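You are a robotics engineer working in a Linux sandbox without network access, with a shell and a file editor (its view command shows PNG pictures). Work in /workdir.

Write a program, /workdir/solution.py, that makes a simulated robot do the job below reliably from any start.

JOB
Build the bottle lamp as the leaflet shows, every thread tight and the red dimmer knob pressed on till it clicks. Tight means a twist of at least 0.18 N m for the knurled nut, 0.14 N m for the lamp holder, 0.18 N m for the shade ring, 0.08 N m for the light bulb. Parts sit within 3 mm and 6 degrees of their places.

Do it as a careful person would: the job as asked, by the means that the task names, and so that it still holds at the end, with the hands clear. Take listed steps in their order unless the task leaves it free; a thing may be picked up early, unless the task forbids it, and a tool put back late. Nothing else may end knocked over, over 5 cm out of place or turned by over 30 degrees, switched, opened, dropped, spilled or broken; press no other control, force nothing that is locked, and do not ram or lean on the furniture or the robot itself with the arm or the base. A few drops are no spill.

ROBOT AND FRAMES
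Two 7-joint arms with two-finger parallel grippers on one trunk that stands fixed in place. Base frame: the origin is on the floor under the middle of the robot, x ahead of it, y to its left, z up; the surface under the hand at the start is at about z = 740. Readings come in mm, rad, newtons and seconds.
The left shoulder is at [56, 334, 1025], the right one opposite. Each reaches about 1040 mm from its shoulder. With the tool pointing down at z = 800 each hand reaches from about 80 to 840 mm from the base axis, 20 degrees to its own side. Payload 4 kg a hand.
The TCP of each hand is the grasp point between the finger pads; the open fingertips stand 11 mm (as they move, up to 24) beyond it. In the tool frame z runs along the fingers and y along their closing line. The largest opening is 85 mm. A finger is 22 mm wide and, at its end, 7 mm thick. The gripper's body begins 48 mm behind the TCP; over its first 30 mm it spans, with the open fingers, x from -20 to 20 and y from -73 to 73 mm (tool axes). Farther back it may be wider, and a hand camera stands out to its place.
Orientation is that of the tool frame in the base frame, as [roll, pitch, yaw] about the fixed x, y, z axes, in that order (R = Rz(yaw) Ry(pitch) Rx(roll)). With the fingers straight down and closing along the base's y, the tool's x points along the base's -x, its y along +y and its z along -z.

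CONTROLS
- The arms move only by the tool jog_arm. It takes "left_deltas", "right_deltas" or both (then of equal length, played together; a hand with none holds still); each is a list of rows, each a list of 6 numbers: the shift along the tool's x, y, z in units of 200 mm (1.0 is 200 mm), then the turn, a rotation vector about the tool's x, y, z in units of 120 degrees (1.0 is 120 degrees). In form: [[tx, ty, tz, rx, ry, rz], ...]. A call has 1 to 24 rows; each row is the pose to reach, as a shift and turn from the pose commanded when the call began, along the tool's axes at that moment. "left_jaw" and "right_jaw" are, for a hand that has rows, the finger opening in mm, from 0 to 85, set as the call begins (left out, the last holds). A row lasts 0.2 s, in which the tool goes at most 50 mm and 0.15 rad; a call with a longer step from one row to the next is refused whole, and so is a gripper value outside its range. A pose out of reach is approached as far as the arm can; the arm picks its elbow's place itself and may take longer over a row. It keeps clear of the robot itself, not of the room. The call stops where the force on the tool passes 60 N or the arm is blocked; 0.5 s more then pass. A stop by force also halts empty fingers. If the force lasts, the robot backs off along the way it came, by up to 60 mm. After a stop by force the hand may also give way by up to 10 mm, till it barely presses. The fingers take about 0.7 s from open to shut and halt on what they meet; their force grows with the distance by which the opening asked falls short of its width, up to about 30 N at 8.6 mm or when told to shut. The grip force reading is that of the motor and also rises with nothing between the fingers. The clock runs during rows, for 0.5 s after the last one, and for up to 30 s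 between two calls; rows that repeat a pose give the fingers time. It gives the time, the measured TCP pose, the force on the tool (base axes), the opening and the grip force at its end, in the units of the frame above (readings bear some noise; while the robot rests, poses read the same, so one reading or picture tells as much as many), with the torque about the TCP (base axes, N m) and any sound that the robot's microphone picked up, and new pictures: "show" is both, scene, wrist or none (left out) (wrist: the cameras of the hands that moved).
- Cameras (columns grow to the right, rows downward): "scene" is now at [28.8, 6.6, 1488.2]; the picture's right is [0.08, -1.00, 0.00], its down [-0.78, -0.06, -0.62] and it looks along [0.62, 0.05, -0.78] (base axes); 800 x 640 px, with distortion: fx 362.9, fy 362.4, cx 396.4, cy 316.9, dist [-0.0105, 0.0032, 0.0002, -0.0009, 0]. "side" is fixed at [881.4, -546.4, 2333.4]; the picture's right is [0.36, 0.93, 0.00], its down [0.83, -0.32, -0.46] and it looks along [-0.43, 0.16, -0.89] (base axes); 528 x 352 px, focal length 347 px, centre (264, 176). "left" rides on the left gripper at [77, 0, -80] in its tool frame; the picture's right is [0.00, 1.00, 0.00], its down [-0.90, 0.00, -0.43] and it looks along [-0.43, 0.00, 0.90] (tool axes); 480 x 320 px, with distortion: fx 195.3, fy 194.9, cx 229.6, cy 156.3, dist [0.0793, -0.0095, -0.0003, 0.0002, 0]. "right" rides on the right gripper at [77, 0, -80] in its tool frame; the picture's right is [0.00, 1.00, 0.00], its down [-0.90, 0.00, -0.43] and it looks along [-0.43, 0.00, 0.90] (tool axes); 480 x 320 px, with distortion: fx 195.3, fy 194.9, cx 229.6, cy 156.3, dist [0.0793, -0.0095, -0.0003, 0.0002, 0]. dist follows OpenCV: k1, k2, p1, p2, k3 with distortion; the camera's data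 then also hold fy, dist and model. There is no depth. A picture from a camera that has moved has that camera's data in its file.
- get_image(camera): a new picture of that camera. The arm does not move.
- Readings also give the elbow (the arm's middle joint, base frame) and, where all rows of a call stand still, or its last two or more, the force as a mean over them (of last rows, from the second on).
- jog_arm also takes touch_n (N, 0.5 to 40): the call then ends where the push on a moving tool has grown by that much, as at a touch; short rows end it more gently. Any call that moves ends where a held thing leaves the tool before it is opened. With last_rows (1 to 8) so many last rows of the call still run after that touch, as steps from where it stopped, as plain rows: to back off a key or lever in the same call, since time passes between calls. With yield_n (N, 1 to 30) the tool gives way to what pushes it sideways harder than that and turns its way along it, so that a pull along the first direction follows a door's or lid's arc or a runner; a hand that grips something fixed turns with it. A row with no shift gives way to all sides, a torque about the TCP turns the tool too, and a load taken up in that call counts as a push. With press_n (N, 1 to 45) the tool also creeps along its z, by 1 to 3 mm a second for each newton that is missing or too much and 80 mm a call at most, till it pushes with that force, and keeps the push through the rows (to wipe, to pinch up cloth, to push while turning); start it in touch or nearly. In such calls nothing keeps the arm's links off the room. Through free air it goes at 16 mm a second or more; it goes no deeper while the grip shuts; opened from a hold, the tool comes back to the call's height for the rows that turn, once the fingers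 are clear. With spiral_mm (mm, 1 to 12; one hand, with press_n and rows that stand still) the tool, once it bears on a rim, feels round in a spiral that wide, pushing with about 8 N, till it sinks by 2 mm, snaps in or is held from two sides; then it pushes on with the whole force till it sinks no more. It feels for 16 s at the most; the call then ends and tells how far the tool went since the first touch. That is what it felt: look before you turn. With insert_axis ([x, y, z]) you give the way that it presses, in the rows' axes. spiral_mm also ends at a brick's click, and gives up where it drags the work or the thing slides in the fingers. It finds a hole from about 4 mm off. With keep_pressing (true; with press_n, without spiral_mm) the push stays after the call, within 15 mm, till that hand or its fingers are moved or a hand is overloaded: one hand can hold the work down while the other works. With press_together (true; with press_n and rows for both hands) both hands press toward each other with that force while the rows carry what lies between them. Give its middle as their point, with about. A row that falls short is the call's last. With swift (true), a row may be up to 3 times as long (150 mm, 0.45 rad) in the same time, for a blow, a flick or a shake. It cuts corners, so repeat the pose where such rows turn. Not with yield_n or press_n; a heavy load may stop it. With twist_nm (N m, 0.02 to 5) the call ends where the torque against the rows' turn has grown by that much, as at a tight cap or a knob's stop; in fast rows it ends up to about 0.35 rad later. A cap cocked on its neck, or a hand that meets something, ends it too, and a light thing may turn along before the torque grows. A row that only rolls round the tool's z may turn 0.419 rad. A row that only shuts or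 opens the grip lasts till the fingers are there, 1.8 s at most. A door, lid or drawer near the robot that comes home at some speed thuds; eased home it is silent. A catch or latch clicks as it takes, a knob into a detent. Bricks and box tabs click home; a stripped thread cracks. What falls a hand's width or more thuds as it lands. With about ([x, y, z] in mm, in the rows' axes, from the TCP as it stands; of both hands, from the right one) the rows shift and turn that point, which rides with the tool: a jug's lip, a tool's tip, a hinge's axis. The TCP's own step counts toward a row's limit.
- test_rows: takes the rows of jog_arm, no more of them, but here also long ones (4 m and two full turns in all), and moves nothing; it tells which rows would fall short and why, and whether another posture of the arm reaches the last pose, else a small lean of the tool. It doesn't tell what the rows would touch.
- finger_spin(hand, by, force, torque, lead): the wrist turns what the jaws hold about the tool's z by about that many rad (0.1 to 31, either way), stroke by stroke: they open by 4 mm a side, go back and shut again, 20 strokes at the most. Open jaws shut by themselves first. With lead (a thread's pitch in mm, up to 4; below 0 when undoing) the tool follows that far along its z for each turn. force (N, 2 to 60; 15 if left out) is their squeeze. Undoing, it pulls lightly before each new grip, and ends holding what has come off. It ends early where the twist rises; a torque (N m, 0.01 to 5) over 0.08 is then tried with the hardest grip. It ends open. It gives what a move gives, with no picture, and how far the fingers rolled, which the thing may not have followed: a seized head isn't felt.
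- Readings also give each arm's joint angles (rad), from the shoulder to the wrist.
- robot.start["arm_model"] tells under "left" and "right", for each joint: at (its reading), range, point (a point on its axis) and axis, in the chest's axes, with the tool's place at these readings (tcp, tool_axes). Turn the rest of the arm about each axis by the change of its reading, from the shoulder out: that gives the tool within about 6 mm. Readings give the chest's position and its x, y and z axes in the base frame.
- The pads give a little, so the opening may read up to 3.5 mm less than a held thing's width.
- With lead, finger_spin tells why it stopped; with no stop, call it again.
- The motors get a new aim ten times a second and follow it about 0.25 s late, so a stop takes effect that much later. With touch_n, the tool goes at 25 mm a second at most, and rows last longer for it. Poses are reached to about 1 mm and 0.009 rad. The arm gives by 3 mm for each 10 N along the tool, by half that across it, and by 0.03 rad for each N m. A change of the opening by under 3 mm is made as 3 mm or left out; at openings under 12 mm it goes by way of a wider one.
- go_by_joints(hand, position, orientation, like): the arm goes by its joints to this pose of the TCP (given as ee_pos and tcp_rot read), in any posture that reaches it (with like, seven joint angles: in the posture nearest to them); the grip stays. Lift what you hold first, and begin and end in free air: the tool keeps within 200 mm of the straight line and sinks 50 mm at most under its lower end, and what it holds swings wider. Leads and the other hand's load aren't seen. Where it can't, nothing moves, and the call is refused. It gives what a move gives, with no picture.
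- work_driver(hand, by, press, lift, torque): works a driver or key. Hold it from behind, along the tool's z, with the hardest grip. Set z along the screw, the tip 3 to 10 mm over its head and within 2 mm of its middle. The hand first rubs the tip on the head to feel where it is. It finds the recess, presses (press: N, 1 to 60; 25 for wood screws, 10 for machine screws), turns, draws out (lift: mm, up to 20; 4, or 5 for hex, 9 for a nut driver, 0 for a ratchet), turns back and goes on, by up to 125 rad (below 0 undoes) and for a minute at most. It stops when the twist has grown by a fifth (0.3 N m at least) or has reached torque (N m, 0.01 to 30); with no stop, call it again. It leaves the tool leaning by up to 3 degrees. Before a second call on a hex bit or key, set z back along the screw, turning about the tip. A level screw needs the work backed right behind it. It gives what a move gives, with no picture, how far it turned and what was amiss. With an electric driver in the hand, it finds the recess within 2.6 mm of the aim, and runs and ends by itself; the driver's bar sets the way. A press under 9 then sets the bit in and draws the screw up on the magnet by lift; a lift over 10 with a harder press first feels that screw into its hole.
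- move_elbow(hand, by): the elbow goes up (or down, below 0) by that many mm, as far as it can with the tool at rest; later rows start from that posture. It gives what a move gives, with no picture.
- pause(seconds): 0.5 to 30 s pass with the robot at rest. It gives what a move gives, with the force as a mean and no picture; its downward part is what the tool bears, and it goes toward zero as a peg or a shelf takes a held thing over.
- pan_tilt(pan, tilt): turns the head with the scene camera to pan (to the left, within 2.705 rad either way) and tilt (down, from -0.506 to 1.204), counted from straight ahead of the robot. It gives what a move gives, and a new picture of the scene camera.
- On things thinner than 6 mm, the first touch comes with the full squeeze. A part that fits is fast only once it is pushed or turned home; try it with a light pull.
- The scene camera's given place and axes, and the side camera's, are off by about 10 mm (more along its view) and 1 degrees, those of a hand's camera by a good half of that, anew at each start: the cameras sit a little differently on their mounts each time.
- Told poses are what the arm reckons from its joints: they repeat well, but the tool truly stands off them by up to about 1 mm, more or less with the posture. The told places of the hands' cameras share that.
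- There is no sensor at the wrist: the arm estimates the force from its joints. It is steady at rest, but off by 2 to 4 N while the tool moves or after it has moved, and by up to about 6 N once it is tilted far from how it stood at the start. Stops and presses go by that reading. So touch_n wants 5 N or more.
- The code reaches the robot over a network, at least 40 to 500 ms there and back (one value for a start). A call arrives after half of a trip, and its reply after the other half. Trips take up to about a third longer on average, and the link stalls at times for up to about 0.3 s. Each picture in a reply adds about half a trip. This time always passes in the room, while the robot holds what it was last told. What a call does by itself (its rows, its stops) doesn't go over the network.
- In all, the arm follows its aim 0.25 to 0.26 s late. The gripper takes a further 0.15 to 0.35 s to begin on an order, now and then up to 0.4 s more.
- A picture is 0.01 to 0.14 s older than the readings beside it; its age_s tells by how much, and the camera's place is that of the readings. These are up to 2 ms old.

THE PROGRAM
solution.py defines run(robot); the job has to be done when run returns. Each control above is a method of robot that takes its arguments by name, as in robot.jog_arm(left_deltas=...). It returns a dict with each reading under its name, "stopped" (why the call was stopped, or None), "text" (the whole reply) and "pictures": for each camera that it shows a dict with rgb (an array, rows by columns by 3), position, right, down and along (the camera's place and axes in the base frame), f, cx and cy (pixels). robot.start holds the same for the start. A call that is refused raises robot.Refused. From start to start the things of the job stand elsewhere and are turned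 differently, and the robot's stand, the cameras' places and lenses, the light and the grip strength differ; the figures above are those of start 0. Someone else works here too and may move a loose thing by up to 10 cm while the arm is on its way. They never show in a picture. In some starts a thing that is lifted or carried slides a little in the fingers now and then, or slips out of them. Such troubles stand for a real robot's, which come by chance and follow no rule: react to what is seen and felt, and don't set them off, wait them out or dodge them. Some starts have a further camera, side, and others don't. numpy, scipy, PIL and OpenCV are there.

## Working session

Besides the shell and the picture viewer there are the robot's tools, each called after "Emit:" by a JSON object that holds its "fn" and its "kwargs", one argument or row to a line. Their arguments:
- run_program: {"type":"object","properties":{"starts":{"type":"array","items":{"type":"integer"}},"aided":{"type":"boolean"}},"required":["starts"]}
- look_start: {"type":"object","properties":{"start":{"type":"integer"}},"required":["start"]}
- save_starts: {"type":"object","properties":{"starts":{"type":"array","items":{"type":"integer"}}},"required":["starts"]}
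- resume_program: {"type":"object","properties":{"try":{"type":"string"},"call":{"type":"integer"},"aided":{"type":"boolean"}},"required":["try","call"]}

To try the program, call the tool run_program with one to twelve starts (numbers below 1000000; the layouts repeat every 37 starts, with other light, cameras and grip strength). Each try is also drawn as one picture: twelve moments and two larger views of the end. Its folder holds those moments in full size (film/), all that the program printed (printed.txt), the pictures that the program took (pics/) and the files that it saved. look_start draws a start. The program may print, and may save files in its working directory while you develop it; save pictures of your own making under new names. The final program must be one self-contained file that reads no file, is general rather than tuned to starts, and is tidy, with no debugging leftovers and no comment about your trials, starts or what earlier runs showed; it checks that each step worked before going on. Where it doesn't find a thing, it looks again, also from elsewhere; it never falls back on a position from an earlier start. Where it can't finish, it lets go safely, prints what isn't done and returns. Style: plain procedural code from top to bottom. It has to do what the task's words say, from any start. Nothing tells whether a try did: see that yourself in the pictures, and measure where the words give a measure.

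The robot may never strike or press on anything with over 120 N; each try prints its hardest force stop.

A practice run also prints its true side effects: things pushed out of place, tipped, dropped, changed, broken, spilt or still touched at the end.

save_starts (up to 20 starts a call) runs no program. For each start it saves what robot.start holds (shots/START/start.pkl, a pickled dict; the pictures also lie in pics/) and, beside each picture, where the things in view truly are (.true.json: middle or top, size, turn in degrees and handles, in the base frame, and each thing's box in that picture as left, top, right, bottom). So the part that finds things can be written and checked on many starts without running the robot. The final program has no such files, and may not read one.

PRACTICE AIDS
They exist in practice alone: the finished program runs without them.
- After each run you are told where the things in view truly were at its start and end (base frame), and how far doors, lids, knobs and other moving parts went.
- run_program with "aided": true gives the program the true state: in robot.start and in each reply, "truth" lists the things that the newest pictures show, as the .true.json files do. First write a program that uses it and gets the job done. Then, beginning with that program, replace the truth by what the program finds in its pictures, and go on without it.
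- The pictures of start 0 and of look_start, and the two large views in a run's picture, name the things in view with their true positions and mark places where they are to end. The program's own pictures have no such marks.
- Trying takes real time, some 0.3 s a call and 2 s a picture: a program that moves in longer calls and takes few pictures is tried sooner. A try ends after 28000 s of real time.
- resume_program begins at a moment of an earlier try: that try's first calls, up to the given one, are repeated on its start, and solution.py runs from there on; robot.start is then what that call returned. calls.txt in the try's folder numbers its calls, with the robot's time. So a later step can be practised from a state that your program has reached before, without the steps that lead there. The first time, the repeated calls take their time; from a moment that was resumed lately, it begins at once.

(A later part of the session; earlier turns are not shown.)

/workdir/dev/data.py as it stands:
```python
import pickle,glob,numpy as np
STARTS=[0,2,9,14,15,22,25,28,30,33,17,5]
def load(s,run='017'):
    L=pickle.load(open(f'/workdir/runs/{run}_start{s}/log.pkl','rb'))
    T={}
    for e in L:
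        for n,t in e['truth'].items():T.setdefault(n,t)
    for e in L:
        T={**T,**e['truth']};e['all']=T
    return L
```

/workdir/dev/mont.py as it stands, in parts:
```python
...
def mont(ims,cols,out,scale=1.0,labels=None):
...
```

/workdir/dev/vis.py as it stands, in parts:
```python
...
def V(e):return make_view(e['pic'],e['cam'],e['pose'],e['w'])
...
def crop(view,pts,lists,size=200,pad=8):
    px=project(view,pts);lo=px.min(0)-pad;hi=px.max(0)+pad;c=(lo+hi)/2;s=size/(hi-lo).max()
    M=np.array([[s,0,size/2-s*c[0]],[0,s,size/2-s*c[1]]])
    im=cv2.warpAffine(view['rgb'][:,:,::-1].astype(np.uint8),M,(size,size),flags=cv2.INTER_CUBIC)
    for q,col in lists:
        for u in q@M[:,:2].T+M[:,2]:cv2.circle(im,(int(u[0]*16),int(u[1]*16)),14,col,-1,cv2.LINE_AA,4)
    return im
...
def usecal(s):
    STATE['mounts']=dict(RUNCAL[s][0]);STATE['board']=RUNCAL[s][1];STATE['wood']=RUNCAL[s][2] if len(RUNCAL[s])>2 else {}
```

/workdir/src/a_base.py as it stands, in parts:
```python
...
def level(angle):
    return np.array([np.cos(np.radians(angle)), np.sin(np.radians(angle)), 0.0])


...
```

View /workdir/tmp/a.png

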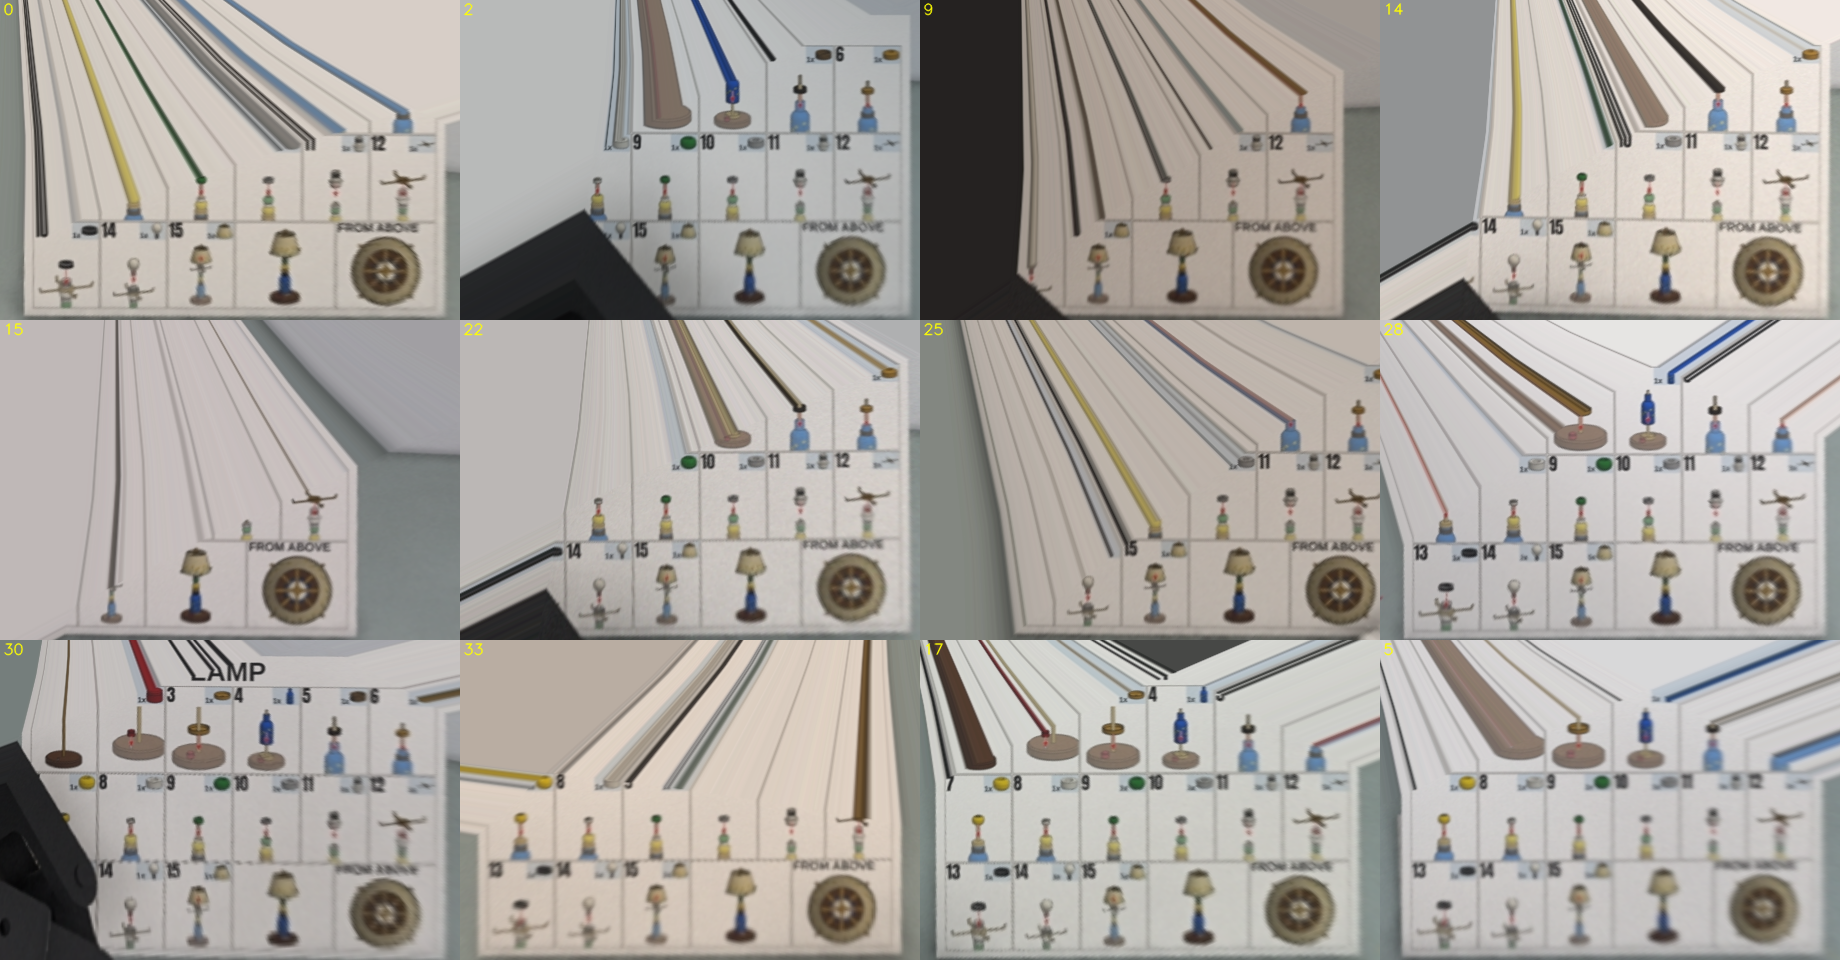

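```bash
cd /workdir && grep -v '^\[' runs/016_start18/printed.txt | cut -c1-230 | head -120
```

```text
   T lamp holder [365.0, 15.0, 768.0] -57.0 104 [733.0, 804.0]
lamp holder axis (np.float32(1165.0), array([ 0.92,  0.3 , -0.24]), np.uint64(1179), 18) [365.  15. 768.]
grasp [377.    18.9  774.86] [-162.   -0.    0.] 3.797070264816284 0.12724785642424008
grip lamp holder | t 27.9 r [376.7, 18.5, 774.7] [-161.9    0.1    0. ] F [-0.4, 1.2, -0.7] M [-0.08, 0.03, 0.04] w 27.3 32.9
   T lamp holder [364.0, 15.0, 768.0] -58.0 103 [733.0, 803.0]
   T lamp holder [365.0, 15.0, 808.0] -58.0 103 [773.0, 843.0]
   T lamp holder [487.0, 48.0, 1016.0] -48.0 1 [990.0, 1042.0]
lamp holder touch | t 40.9 r [485.8, 39.4, 1011.5] [ -89.9 -104.1   -0.1] F [-0.6, -1.6, 0.5] M [0.1, -0.21, -0.19] w 27.3 32.8
     >> stopped in row 4 (right hand): the force on the tool changed by as much as was asked; the commanded pose now lies on the row's line, as far along as the tool got
   T lamp holder [486.0, 49.0, 1001.0] -47.0 0 [975.0, 1027.0]
   T lamp foot [486.0, 49.0, 863.0] -180.0 0 [749.0, 978.0]
spiral | t 58.5 r [486.7, 39.2, 1011.5] [ -90.2 -104.3   -0. ] F [-2.7, -2.4, 7.3] M [0.14, -0.06, -0.26] w 27.3 33.1
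     >> the right tool went since the first touch: [0.8, 0.0, 0.0]
   T lamp holder [486.0, 49.0, 1001.0] -48.0 0 [975.0, 1027.0]
   T lamp foot [486.0, 49.0, 863.0] -179.0 0 [749.0, 978.0]
   T lamp holder [486.0, 49.0, 1001.0] -48.0 0 [975.0, 1027.0]
   T lamp holder [486.0, 49.0, 1001.0] -48.0 0 [975.0, 1027.0]
at lamp holder | t 71.7 r [485.8, 49.5, 1025.3] [41.7 -0.  -0. ] F [1.3, -0.5, 0.7] M [0.02, 0.18, 0.04] w 43.9 0.1
spin lamp holder | t 131.3 r [486.7, 48.7, 1022.0] [45.3  0.4  0.3] F [-0.8, -0.7, -2.2] M [0.16, -0.14, 0.15] w 42.1 0.0
     >> fingers rolled: 12.497
     >> strokes: 6
   T lamp holder [486.0, 49.0, 998.0] -44.0 0 [972.0, 1024.0]
   T lamp foot [486.0, 49.0, 863.0] -179.0 0 [749.0, 978.0]
   STOP finger_spin the twist at the wrist rose to the torque asked for
spin lamp holder | t 162.6 r [486.5, 48.3, 1020.4] [-74.3  -0.8   0.7] F [-0.1, -1.6, 0.3] M [0.3, 0.04, -0.01] w 42.1 0.0
     >> fingers rolled: 5.62
     >> strokes: 4
     >> stopped: the twist at the wrist rose to the torque asked for
   T lamp holder [487.0, 49.0, 996.0] -44.0 0 [970.0, 1022.0]
   T lamp foot [487.0, 49.0, 863.0] -180.0 0 [749.0, 978.0]
   T shade carrier [372.0, -284.0, 755.0] 35.0 0 [749.0, 762.0]
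grip shade carrier | t 170.6 r [371.7, -283.9, 774.3] [-10.1   0.1   0. ] F [0.4, -1.1, 6.0] M [-0.52, 0.25, -0.13] w 40.3 32.1
   T shade carrier [487.0, 49.0, 1040.0] 85.0 0 [1033.0, 1047.0]
carrier down | t 179.0 r [486.3, 48.8, 1017.5] [40.  -0.2 -0.1] F [-1.1, -1.9, 4.0] M [0.28, -0.04, 0.0] w 40.3 32.5
     >> stopped in row 9 (right hand): the force on the tool changed by as much as was asked; the commanded pose now lies on the row's line, as far along as the tool got
   T shade carrier [487.0, 49.0, 999.0] 85.0 0 [992.0, 1005.0]
   T shade carrier [487.0, 49.0, 999.0] 85.0 0 [992.0, 1005.0]
   T shade ring [583.0, -126.0, 755.0] -135.0 0 [749.0, 761.0]
grip shade ring | t 188.4 r [583.6, -125.5, 772.6] [20.   0.1  0.3] F [-1.3, 0.2, 0.1] M [-0.01, -0.11, 0.07] w 39.5 32.1
   T shade ring [487.0, 49.0, 1040.0] -115.0 0 [1034.0, 1046.0]
shade ring touch | t 197.2 r [487.2, 49.2, 1030.7] [39.9  0.1  0.1] F [-1.2, -0.2, 2.8] M [0.1, -0.06, 0.04] w 39.5 32.2
     >> stopped in row 7 (right hand): the force on the tool changed by as much as was asked; the commanded pose now lies on the row's line, as far along as the tool got
   T shade ring [487.0, 49.0, 1013.0] -115.0 0 [1007.0, 1019.0]
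   T lamp foot [487.0, 49.0, 863.0] -180.0 0 [749.0, 978.0]
spiral | t 214.7 r [487.1, 50.9, 1031.3] [38.5  0.5 -0.2] F [-0.3, -7.0, 8.4] M [0.03, 0.11, -0.03] w 39.5 32.8
     >> the right tool went since the first touch: [-0.1, 1.5, 0.5]
   T shade ring [487.0, 50.0, 1014.0] -118.0 0 [1007.0, 1020.0]
   T lamp foot [487.0, 50.0, 864.0] -179.0 0 [749.0, 979.0]
spin shade ring | t 276.4 r [486.6, 48.6, 1028.9] [43.5  0.7  0.6] F [0.0, 0.4, 0.7] M [-0.01, 0.09, -0.03] w 58.5 0.1
     >> fingers rolled: 12.497
     >> strokes: 6
   T shade ring [487.0, 49.0, 1009.0] -113.0 0 [1003.0, 1015.0]
   T lamp foot [487.0, 49.0, 863.0] -180.0 0 [749.0, 978.0]
   STOP finger_spin the twist at the wrist rose to the torque asked for
spin shade ring | t 319.6 r [486.8, 48.9, 1027.6] [30.4  0.8  0.6] F [1.5, -2.2, 0.6] M [0.37, 0.21, 0.11] w 59.5 0.0
     >> fingers rolled: 6.336
     >> strokes: 5
     >> stopped: the twist at the wrist rose to the torque asked for
   T shade ring [487.0, 49.0, 1007.0] -128.0 0 [1001.0, 1013.0]
   T lamp foot [487.0, 49.0, 863.0] -180.0 0 [749.0, 978.0]
   T light bulb [385.0, -140.0, 765.0] -128.0 72 [728.0, 803.0]
light bulb axis (np.float32(1162.0), array([-0.94,  0.13,  0.31]), np.uint64(1204), 172) [ 385. -140.  765.]
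grasp [ 372.29 -138.21  777.17] [-8. -0.  0.] 8.587231397628784 0.2764153934625947
grip light bulb | t 331.2 r [371.2, -138.2, 777.7] [-8.2 -0.2  0.1] F [-0.4, 0.7, 0.4] M [0.0, -0.03, 0.16] w 41.1 32.5
   T light bulb [386.0, -140.0, 765.0] -128.0 72 [728.0, 803.0]
   T light bulb [385.0, -139.0, 804.0] -128.0 72 [766.0, 841.0]
   T light bulb [487.0, 49.0, 1068.0] 117.0 2 [1033.0, 1103.0]
light bulb touch | t 341.5 r [486.5, 41.7, 1063.1] [-90.6 -72.2  -0.6] F [-0.9, -1.7, 2.3] M [0.06, -0.06, -0.27] w 41.1 33.1
     >> stopped in row 6 (right hand): the force on the tool changed by as much as was asked; the commanded pose now lies on the row's line, as far along as the tool got
   T light bulb [487.0, 49.0, 1046.0] 117.0 0 [1011.0, 1080.0]
   T lamp foot [487.0, 49.0, 863.0] -180.0 0 [749.0, 978.0]
spiral | t 358.9 r [487.2, 41.9, 1062.9] [-91.2 -72.4  -0.2] F [-2.7, -3.3, 10.1] M [-0.02, -0.14, -0.29] w 41.1 32.8
     >> the right tool went since the first touch: [0.9, 0.3, -0.1]
   T light bulb [487.0, 49.0, 1046.0] 116.0 0 [1011.0, 1080.0]
   T lamp foot [487.0, 49.0, 863.0] -179.0 0 [749.0, 978.0]
   T light bulb [487.0, 49.0, 1046.0] 116.0 0 [1011.0, 1080.0]
   T light bulb [487.0, 49.0, 1046.0] 116.0 0 [1011.0, 1080.0]
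at light bulb | t 371.1 r [487.4, 48.7, 1067.2] [41.8 -0.1  0.2] F [0.0, -0.9, 0.7] M [0.2, 0.08, 0.04] w 58.5 0.0
spin light bulb | t 405.0 r [487.2, 48.5, 1065.3] [41.  -0.   0.7] F [0.3, -1.2, 0.1] M [0.33, 0.15, 0.07] w 60.3 0.1
     >> fingers rolled: 6.301
     >> strokes: 4
   T light bulb [487.0, 49.0, 1043.0] 115.0 0 [1008.0, 1077.0]
   T lamp foot [487.0, 49.0, 863.0] -179.0 0 [749.0, 978.0]
spin light bulb | t 441.0 r [487.6, 48.7, 1064.0] [39.9 -0.2  0.8] F [0.1, -1.6, 0.8] M [0.31, 0.13, 0.05] w 60.3 0.1
     >> fingers rolled: 6.301
     >> strokes: 4
   T light bulb [487.0, 49.0, 1040.0] 115.0 0 [1005.0, 1074.0]
   T lamp foot [487.0, 49.0, 863.0] -179.0 0 [749.0, 978.0]
   STOP finger_spin the twist at the wrist rose to the torque asked for
spin light bulb | t 475.2 r [487.7, 48.6, 1062.0] [-70.9  -0.8  -0.4] F [-2.4, -0.2, 0.9] M [0.05, -0.35, -0.04] w 60.3 0.1
     >> fingers rolled: 5.445
     >> strokes: 4
     >> stopped: the twist at the wrist rose to the torque asked for
   T light bulb [487.0, 49.0, 1037.0] 124.0 0 [1003.0, 1072.0]
   T lamp foot [487.0, 49.0, 863.0] -180.0 0 [749.0, 978.0]
   T lamp shade [613.0, -318.0, 805.0] 101.0 6 [737.0, 873.0]
grip lamp shade | t 483.4 r [608.8, -317.5, 874.7] [ 0.4 20.2  0. ] F [0.7, -0.6, 0.9] M [0.06, 0.17, 0.03] w 17.9 32.5
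   T lamp shade [488.0, 52.0, 1145.0] 141.0 2 [1083.0, 1207.0]
shade down | t 494.1 r [482.6, 43.9, 1123.7] [40.  20.7  0.1] F [-2.6, -0.6, 0.8] M [0.04, -0.26, -0.08] w 17.7 32.6
     >> stopped in row 12 (right hand): the force on the tool changed by as much as was asked; the commanded pose now lies on the row's line, as far along as the tool got
   T lamp shade [487.0, 49.0, 1054.0] 141.0 1 [994.0, 1114.0]
   T lamp shade [487.0, 49.0, 1053.0] 140.0 0 [995.0, 1111.0]
   T shade carrier [488.0, 50.0, 999.0] 83.0 0 [992.0, 1005.0]
```

```bash
cd /workdir && for r in 014_start1 015_start1 016_start29 016_start22; do echo == $r; grep -n -i -A3 'spin knurled\|STOP\|FAILED' runs/$r/printed.txt | cut -c1-200 | head -40; done; cat > tmp/f2.py <<'E'
exec(open('/workdir/dev/vis.py').read())
ims=[]
for s in STARTS:
    L=load(s);usecal(s)
    for e in [e for e in L if e['tag']=='lamp foot'][-1:]+[e for e in L if e['tag']=='survey'][1:2]:
        v=V(e);t=e['all']['lamp foot'];c=np.array(t['centre'],float);c[2]=777
        sh=c+52*level(t['yaw']-90)
        ims.append(crop(v,sh+np.array([[25,25,0],[-25,-25,0],[25,-25,0],[-25,25,0]]),[],230))
mont(ims,8,'tmp/a.png')
E
python3 tmp/f2.py
```

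```text
== 014_start1
7:     >> stopped in row 3 (left hand): the force on the tool changed by as much as was asked; the commanded pose now lies on the row's line, as far along as the tool got
8-spiral | t 125.2 l [507.9, 75.0, 997.2] [-80.4  56.6   0.4] F [5.1, -4.2, 8.8] M [-0.45, -0.19, 0.06] w 0.0 35.8
9-     >> the left tool went since the first touch: [-4.5, -0.6, -1.1]
10-brass foot cup down | t 126.6 l [509.3, 74.2, 996.9] [-80.5  57.2   0.9] F [1.6, -0.2, 2.9] M [-0.36, -0.08, 0.03] w 0.0 35.8
11:     >> stopped in row 2 (left hand): the force on the tool changed by as much as was asked; the commanded pose now lies on the row's line, as far along as the tool got
12-   T brass foot cup [472.0, 327.0, 755.0] -80.0 0 [749.0, 762.0]
13-   T brass foot cup [472.0, 327.0, 755.0] -80.0 0 [749.0, 762.0]
14-   T lamp foot [513.0, 69.0, 863.0] -179.0 0 [749.0, 978.0]
--
30:     >> stopped in row 11 (left hand): the force on the tool changed by as much as was asked; the commanded pose now lies on the row's line, as far along as the tool got
31-   T twine collar [515.0, 70.0, 877.0] 56.0 1 [869.0, 884.0]
32-   T twine collar [514.0, 70.0, 876.0] 56.0 3 [868.0, 884.0]
33-   T lamp foot [513.0, 69.0, 863.0] -179.0 0 [749.0, 978.0]
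--
40:     >> stopped in row 2 (left hand): the force on the tool changed by as much as was asked; the commanded pose now lies on the row's line, as far along as the tool got
41-   T brass neck cap [516.0, 70.0, 976.0] -141.0 3 [968.0, 984.0]
42-   T brass neck cap [513.0, 69.0, 973.0] -134.0 45 [952.0, 993.0]
43-   T lamp foot [513.0, 69.0, 863.0] -179.0 0 [749.0, 978.0]
--
49:     >> stopped in row 3 (left hand): the force on the tool changed by as much as was asked; the commanded pose now lies on the row's line, as far along as the tool got
50-spiral | t 244.6 l [505.1, 68.6, 930.2] [ 0.5 31.9 -0. ] F [-0.9, 1.2, 0.6] M [-0.18, -0.1, -0.09] w 31.6 43.4
51-     >> the left tool went since the first touch: [-0.3, -0.7, -60.2]
52-yellow wooden bead down | t 245.8 l [505.0, 68.3, 926.7] [ 0.5 32.   0. ] F [-0.5, 0.9, 0.5] M [-0.24, -0.2, -0.11] w 31.6 43.7
53:     >> stopped in row 2 (left hand): the force on the tool changed by as much as was asked; the commanded pose now lies on the row's line, as far along as the tool got
54-   T yellow wooden bead [514.0, 69.0, 913.0] 22.0 0 [902.0, 924.0]
55-   T yellow wooden bead [514.0, 69.0, 913.0] 22.0 0 [902.0, 924.0]
56-   T lamp foot [513.0, 69.0, 863.0] -179.0 0 [749.0, 978.0]
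--
63:     >> stopped in row 6 (left hand): the force on the tool changed by as much as was asked; the commanded pose now lies on the row's line, as far along as the tool got
64-   T white spacer [513.0, 69.0, 929.0] 121.0 0 [924.0, 934.0]
65-   T white spacer [513.0, 69.0, 929.0] 121.0 0 [924.0, 934.0]
66-   T lamp foot [513.0, 69.0, 863.0] -179.0 0 [749.0, 978.0]
--
73:     >> stopped in row 5 (left hand): the force on the tool changed by as much as was asked; the commanded pose now lies on the row's line, as far along as the tool got
74-   T green wooden bead [513.0, 69.0, 943.0] 37.0 0 [934.0, 952.0]
75-   T green wooden bead [513.0, 69.0, 943.0] 37.0 0 [934.0, 952.0]
76-   T lamp foot [513.0, 69.0, 863.0] -179.0 0 [749.0, 978.0]
== 015_start1
12:   STOP jog_arm stopped in row 10 (left hand): the torque grew by the amount asked; the commanded pose is now the measured one
13-fwd | t 356.2 l [509.6, 60.8, 986.0] [-97.1  -0.1  -0.1] F [1.3, 0.3, -1.1] M [0.12, 0.14, 0.07] w 22.0 0.0
14:     >> stopped in row 10 (left hand): the torque grew by the amount asked; the commanded pose is now the measured one
15-[ 0.22  0.63 -0.59  1.27  0.34  1.34  0.9 ]
16-   T knurled nut [481.0, -42.0, 754.0] -18.0 0 [749.0, 760.0]
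17-   T lamp foot [514.0, 66.0, 863.0] -178.0 0 [749.0, 978.0]
--
20:   STOP finger_spin the twist at the wrist rose to the torque asked for
21-spin | t 372.8 l [514.5, 62.8, 987.1] [101.1   0.3  -0. ] F [0.3, 1.3, -0.2] M [-0.04, 0.05, -0.01] w 16.0 0.0
22-     >> fingers rolled: 0.035
23-     >> strokes: 2
24:     >> stopped: the twist at the wrist rose to the torque asked for
25-[ 1.12  0.8   1.23  1.3  -0.73  1.53 -1.74]
26-   T knurled nut [481.0, -42.0, 754.0] -18.0 0 [749.0, 760.0]
27-   T lamp foot [514.0, 66.0, 863.0] -178.0 0 [749.0, 978.0]
--
52:stopped: the twist at the wrist rose to the torque asked for
== 016_start29
== 016_start22
9:     >> stopped in row 4 (right hand): the force on the tool changed by as much as was asked; the commanded pose now lies on the row's line, as far along as the tool got
10-   T lamp holder [504.0, 55.0, 1001.0] -92.0 0 [975.0, 1027.0]
11-   T lamp foot [504.0, 55.0, 863.0] 175.0 0 [749.0, 978.0]
12-spiral | t 60.7 r [504.2, 46.0, 1019.9] [-90.5 -54.3   0.1] F [4.0, -3.4, 5.2] M [0.37, -0.1, -0.02] w 28.1 38.9
--
25:   STOP finger_spin the twist at the wrist rose to the torque asked for
26-spin lamp holder | t 182.9 r [505.0, 55.0, 1019.9] [48.1  0.3  0.6] F [-1.9, 1.1, -0.3] M [-0.2, -0.32, -0.01] w 41.2 0.0
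27-     >> fingers rolled: 6.109
28-     >> strokes: 5
29:     >> stopped: the twist at the wrist rose to the torque asked for
30-[ 0.63  0.72 -0.18  0.91  0.1   1.52  0.07]
31-   T lamp holder [504.0, 55.0, 996.0] -88.0 0 [970.0, 1022.0]
32-   T lamp foot [504.0, 55.0, 863.0] 176.0 0 [749.0, 978.0]
--
37:     >> stopped in row 9 (right hand): the force on the tool changed by as much as was asked; the commanded pose now lies on the row's line, as far along as the tool got
38-   T shade carrier [504.0, 55.0, 999.0] 85.0 0 [992.0, 1006.0]
39-   T shade carrier [504.0, 55.0, 999.0] 85.0 0 [992.0, 1005.0]
40-   T shade ring [353.0, 140.0, 755.0] 68.0 0 [749.0, 761.0]
--
44:     >> stopped in row 8 (right hand): the force on the tool changed by as much as was asked; the commanded pose now lies on the row's line, as far along as the tool got
45-   T shade ring [504.0, 55.0, 1013.0] 49.0 0 [1007.0, 1019.0]
46-   T lamp foot [505.0, 55.0, 863.0] 176.0 0 [749.0, 978.0]
47-spiral | t 237.2 r [504.4, 54.4, 1031.0] [39.4  0.1 -0.1] F [-5.2, -1.8, 7.4] M [-0.19, -0.2, 0.02] w 39.1 38.3
--
57:   STOP finger_spin the twist at the wrist rose to the torque asked for
58-spin shade ring | t 343.1 r [505.4, 55.2, 1026.0] [22.6 -0.  -0.3] F [-0.2, -0.1, -0.2] M [0.1, -0.05, -0.02] w 57.6 0.0
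59-     >> fingers rolled: 6.336
60-     >> strokes: 5
61:     >> stopped: the twist at the wrist rose to the torque asked for
62-[ 0.68  0.72 -0.09  0.88  0.07  1.55 -0.35]
63-   T shade ring [505.0, 55.0, 1007.0] 39.0 0 [1001.0, 1013.0]
64-   T lamp foot [505.0, 55.0, 863.0] 176.0 0 [749.0, 978.0]
--
66:   STOP jog_arm stopped in row 5 (right hand): the arm was blocked (hand on something outside); the commanded pose is now the measured one
67:FAILED the right hand was stopped on its way
68-   T light bulb [655.0, 121.0, 765.0] 87.0 72 [732.0, 799.0]
69:   STOP jog_arm stopped in row 2 (right hand): the arm was blocked (hand on something outside); the commanded pose is now the measured one
70:FAILED the right hand was stopped on its way
71-   T lamp shade [677.0, -314.0, 805.0] -160.0 6 [737.0, 873.0]
72-grip lamp shade | t 357.9 r [670.6, -315.6, 876.0] [ 0.3 20.1  0.1] F [-1.8, -0.5, 0.8] M [-0.04, -0.27, 0.0] w 18.0 38.6
```

View /workdir/tmp/a.png

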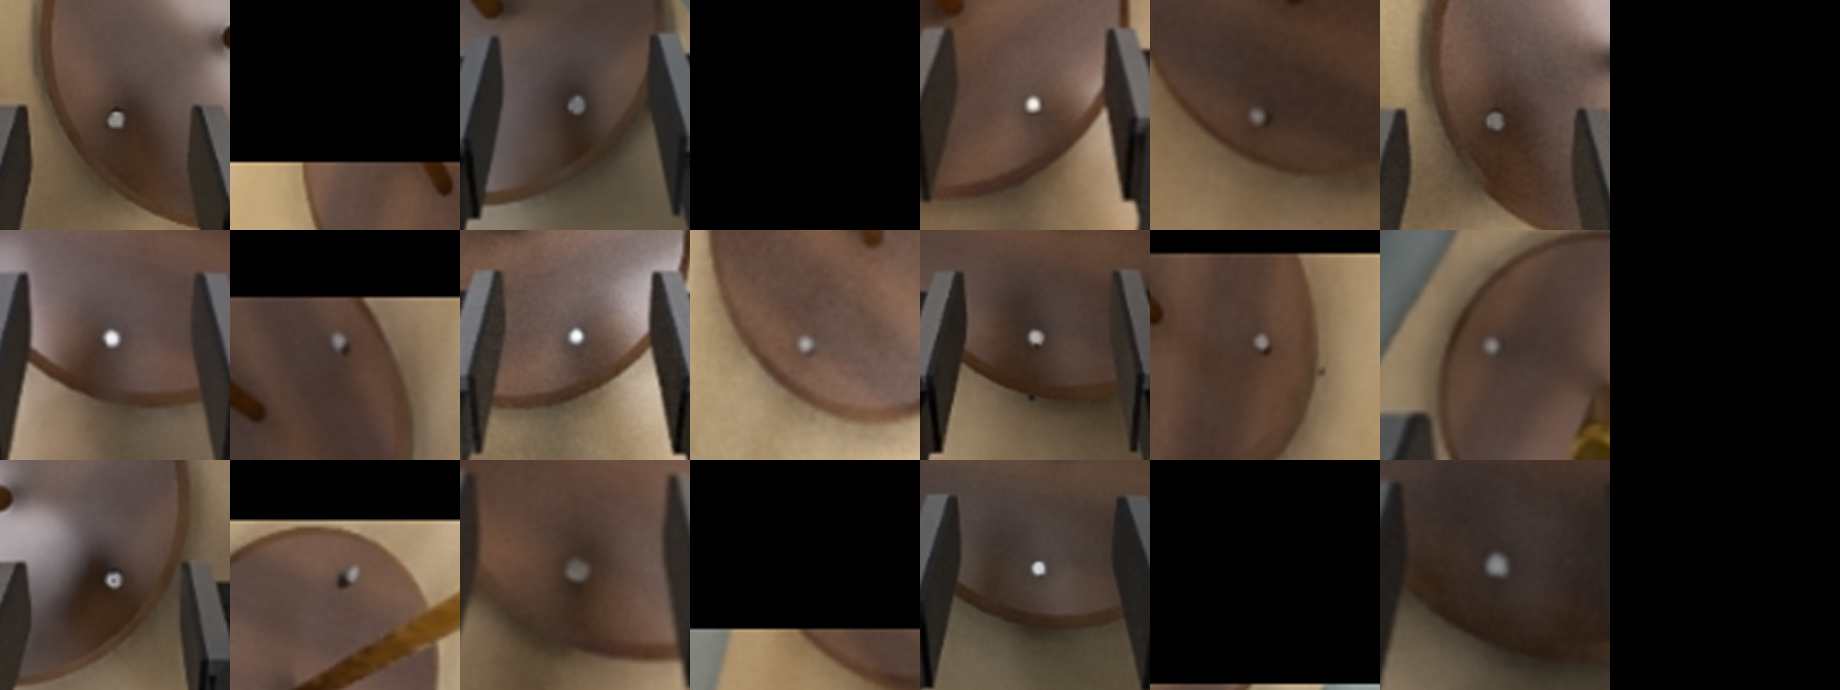

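```bash
cd /workdir && sed -n 28,80p runs/015_start1/printed.txt | cut -c1-200; grep -n -A25 'knurled' runs/016_start29/printed.txt | head -60 | cut -c1-200; grep -n -B2 -A6 'snap' runs/0*/printed.txt | head -40 | cut -c1-220; grep -h 'left the tool' runs/0*/printed.txt | head; grep -h -i 'thud\|sound' runs/0*/printed.txt | head
```

```text
time: 372.8
left_ee_pos: [514.5, 62.8, 987.1]
left_tcp_rot: [-3.142, -0.005, 1.764]
left_contact_force: [0.3, 1.3, -0.2]
left_mean force: [0.3, 1.39, -0.21]
left_moment: [-0.04, 0.05, -0.01]
left_grip_width: 16.0
left_grip_force: 0.0
left_joint angles: [1.124, 0.796, 1.232, 1.304, -0.735, 1.527, -1.742]
left_elbow: [200.9, 60.0, 1314.8]
right_ee_pos: [370.5, -500.2, 1030.3]
right_tcp_rot: [-3.141, 0.005, -0.004]
right_contact_force: [0.0, 0.1, 0.2]
right_mean force: [-0.07, 0.01, 0.22]
right_moment: [-0.03, -0.01, -0.12]
right_grip_width: 32.8
right_grip_force: 0.0
right_joint angles: [-0.253, 0.134, 0.288, 1.77, -0.037, 1.246, 0.546]
right_elbow: [115.0, -350.0, 1441.0]
chest position: [0.1, 0.1, 1024.7]
chest axes: [[1.0, 0.0, 0.0], [0.0, 1.0, 0.0], [0.0, 0.0, 1.0]]
head pan, tilt: [0.065, 1.035]
fingers rolled: 0.035
strokes: 2
stopped: the twist at the wrist rose to the torque asked for
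runs/011_start1/printed.txt-13-spiral | t 54.9 r [504.4, 122.3, 805.0] [-20.3  25.9   0.3] F [1.2, 0.2, -0.2] M [0.01, -0.06, -0.08] w 20.9 43.6
runs/011_start1/printed.txt-14-     >> the right tool went since the first touch: [-0.8, -1.3, -8.9]
runs/011_start1/printed.txt:15:     >> heard: snap
runs/011_start1/printed.txt-16-     >> stopped in row 3 (right hand): it sank and bears again, or is held from two sides; the commanded pose is now the measured one
runs/011_start1/printed.txt-17-   T dimmer knob [511.0, 121.0, 785.0] 142.0 0 [777.0, 793.0]
runs/011_start1/printed.txt-18-press | t 57.6 r [504.6, 122.3, 803.1] [-20.4  26.5  -0. ] F [-8.0, -9.7, 35.6] M [-0.61, 0.25, -0.14] w 20.9 43.8
runs/011_start1/printed.txt-19-   T dimmer knob [511.0, 121.0, 785.0] 140.0 0 [777.0, 793.0]
runs/011_start1/printed.txt-20-   T dimmer knob [511.0, 121.0, 785.0] 140.0 0 [777.0, 793.0]
runs/011_start1/printed.txt-21-   T lamp foot [512.0, 69.0, 863.0] -179.0 0 [749.0, 978.0]
--
runs/012_start1/printed.txt-13-spiral | t 56.2 r [506.1, 122.0, 804.0] [-20.7  26.1   1.6] F [1.6, 0.6, -0.1] M [0.04, 0.14, -0.23] w 20.9 43.6
runs/012_start1/printed.txt-14-     >> the right tool went since the first touch: [-0.7, -1.0, -1.2]
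runs/012_start1/printed.txt:15:     >> heard: snap
runs/012_start1/printed.txt-16-     >> stopped in row 3 (right hand): it sank and bears again, or is held from two sides; the commanded pose is now the measured one
runs/012_start1/printed.txt-17-   T dimmer knob [513.0, 121.0, 785.0] 162.0 1 [777.0, 793.0]
runs/012_start1/printed.txt-18-press | t 58.8 r [506.4, 122.3, 803.2] [-21.   26.5   1.4] F [-9.9, -8.4, 35.5] M [-0.61, 0.39, -0.27] w 20.9 43.1
runs/012_start1/printed.txt-19-   T dimmer knob [513.0, 121.0, 785.0] 162.0 0 [777.0, 793.0]
runs/012_start1/printed.txt-20-   T dimmer knob [513.0, 121.0, 785.0] 162.0 0 [777.0, 793.0]
runs/012_start1/printed.txt-21-   T lamp foot [514.0, 69.0, 863.0] -179.0 0 [749.0, 978.0]
   STOP jog_arm stopped in row 2 (left hand): the held thing left the tool; the commanded pose is now the measured one
     >> stopped in row 2 (left hand): the held thing left the tool; the commanded pose is now the measured one
   STOP go_by_joints stopped (right hand): the held thing left the tool; the commanded pose is now the measured one
   STOP jog_arm stopped in row 1 (right hand): the held thing left the tool; the commanded pose is now the measured one
     >> heard: thud
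```

```bash
cd /workdir && grep -n -B3 -A8 'knurled nut' runs/014_start1/printed.txt | cut -c1-200 | tail -60; python3 - <<'E'
import pickle
s=pickle.load(open('/workdir/shots/0/start.pkl','rb'))
print(s.keys());print({k:type(v) for k,v in s['pictures']['left'].items()})
E
```

```text
74-   T green wooden bead [513.0, 69.0, 943.0] 37.0 0 [934.0, 952.0]
75-   T green wooden bead [513.0, 69.0, 943.0] 37.0 0 [934.0, 952.0]
76-   T lamp foot [513.0, 69.0, 863.0] -179.0 0 [749.0, 978.0]
77:   T knurled nut [597.0, 308.0, 754.0] 21.0 0 [749.0, 760.0]
78:grip knurled nut | t 303.5 l [595.3, 308.8, 773.3] [ 0.2 -0.3  0.1] F [-1.0, 0.1, 0.4] M [0.03, -0.15, -0.06] w 26.7 43.7
79-[ 0.14  0.63 -0.71  1.22  0.4   1.43 -0.29]
80:   T knurled nut [513.0, 71.0, 996.0] -9.0 0 [990.0, 1001.0]
81:knurled nut enter | t 309.6 l [511.6, 70.1, 993.5] [-30.1   0.1  -0.2] F [1.3, -2.1, 1.1] M [0.1, -0.03, -0.01] w 26.7 43.9
82:   T knurled nut [513.0, 70.0, 975.0] -9.0 1 [969.0, 980.0]
83-spin | t 318.9 l [515.1, 68.6, 990.9] [158.1  -0.1   0.1] F [0.1, 1.1, -0.2] M [-0.07, 0.0, 0.04] w 40.5 0.0
84-     >> fingers rolled: 3.002
85-     >> strokes: 2
86:   T knurled nut [513.0, 69.0, 971.0] -178.0 0 [966.0, 977.0]
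87-spin | t 351.0 l [513.2, 68.9, 989.8] [174.4  -0.2  -0.3] F [0.8, -0.1, 0.3] M [0.14, 0.17, 0.0] w 40.5 0.1
88-     >> fingers rolled: 6.004
89-     >> strokes: 3
90:   T knurled nut [513.0, 69.0, 970.0] -161.0 0 [964.0, 975.0]
dict_keys(['stopped', 'text', 'time', 'left_ee_pos', 'left_tcp_rot', 'left_contact_force', 'left_moment', 'left_grip_width', 'left_grip_force', 'left_joint angles', 'left_elbow', 'right_ee_pos', 'right_tcp_rot', 'right_contact_force', 'right_moment', 'right_grip_width', 'right_grip_force', 'right_joint angles', 'right_elbow', 'chest position', 'chest axes', 'head pan, tilt', 'pictures', 'arm_model'])
{'position': <class 'numpy.ndarray'>, 'right': <class 'numpy.ndarray'>, 'down': <class 'numpy.ndarray'>, 'along': <class 'numpy.ndarray'>, 'f': <class 'float'>, 'cx': <class 'float'>, 'cy': <class 'float'>, 'fy': <class 'float'>, 'dist': <class 'numpy.ndarray'>, 'model': <class 'str'>, 'age_s': <class 'float'>, 'rgb': <class 'numpy.ndarray'>}
```

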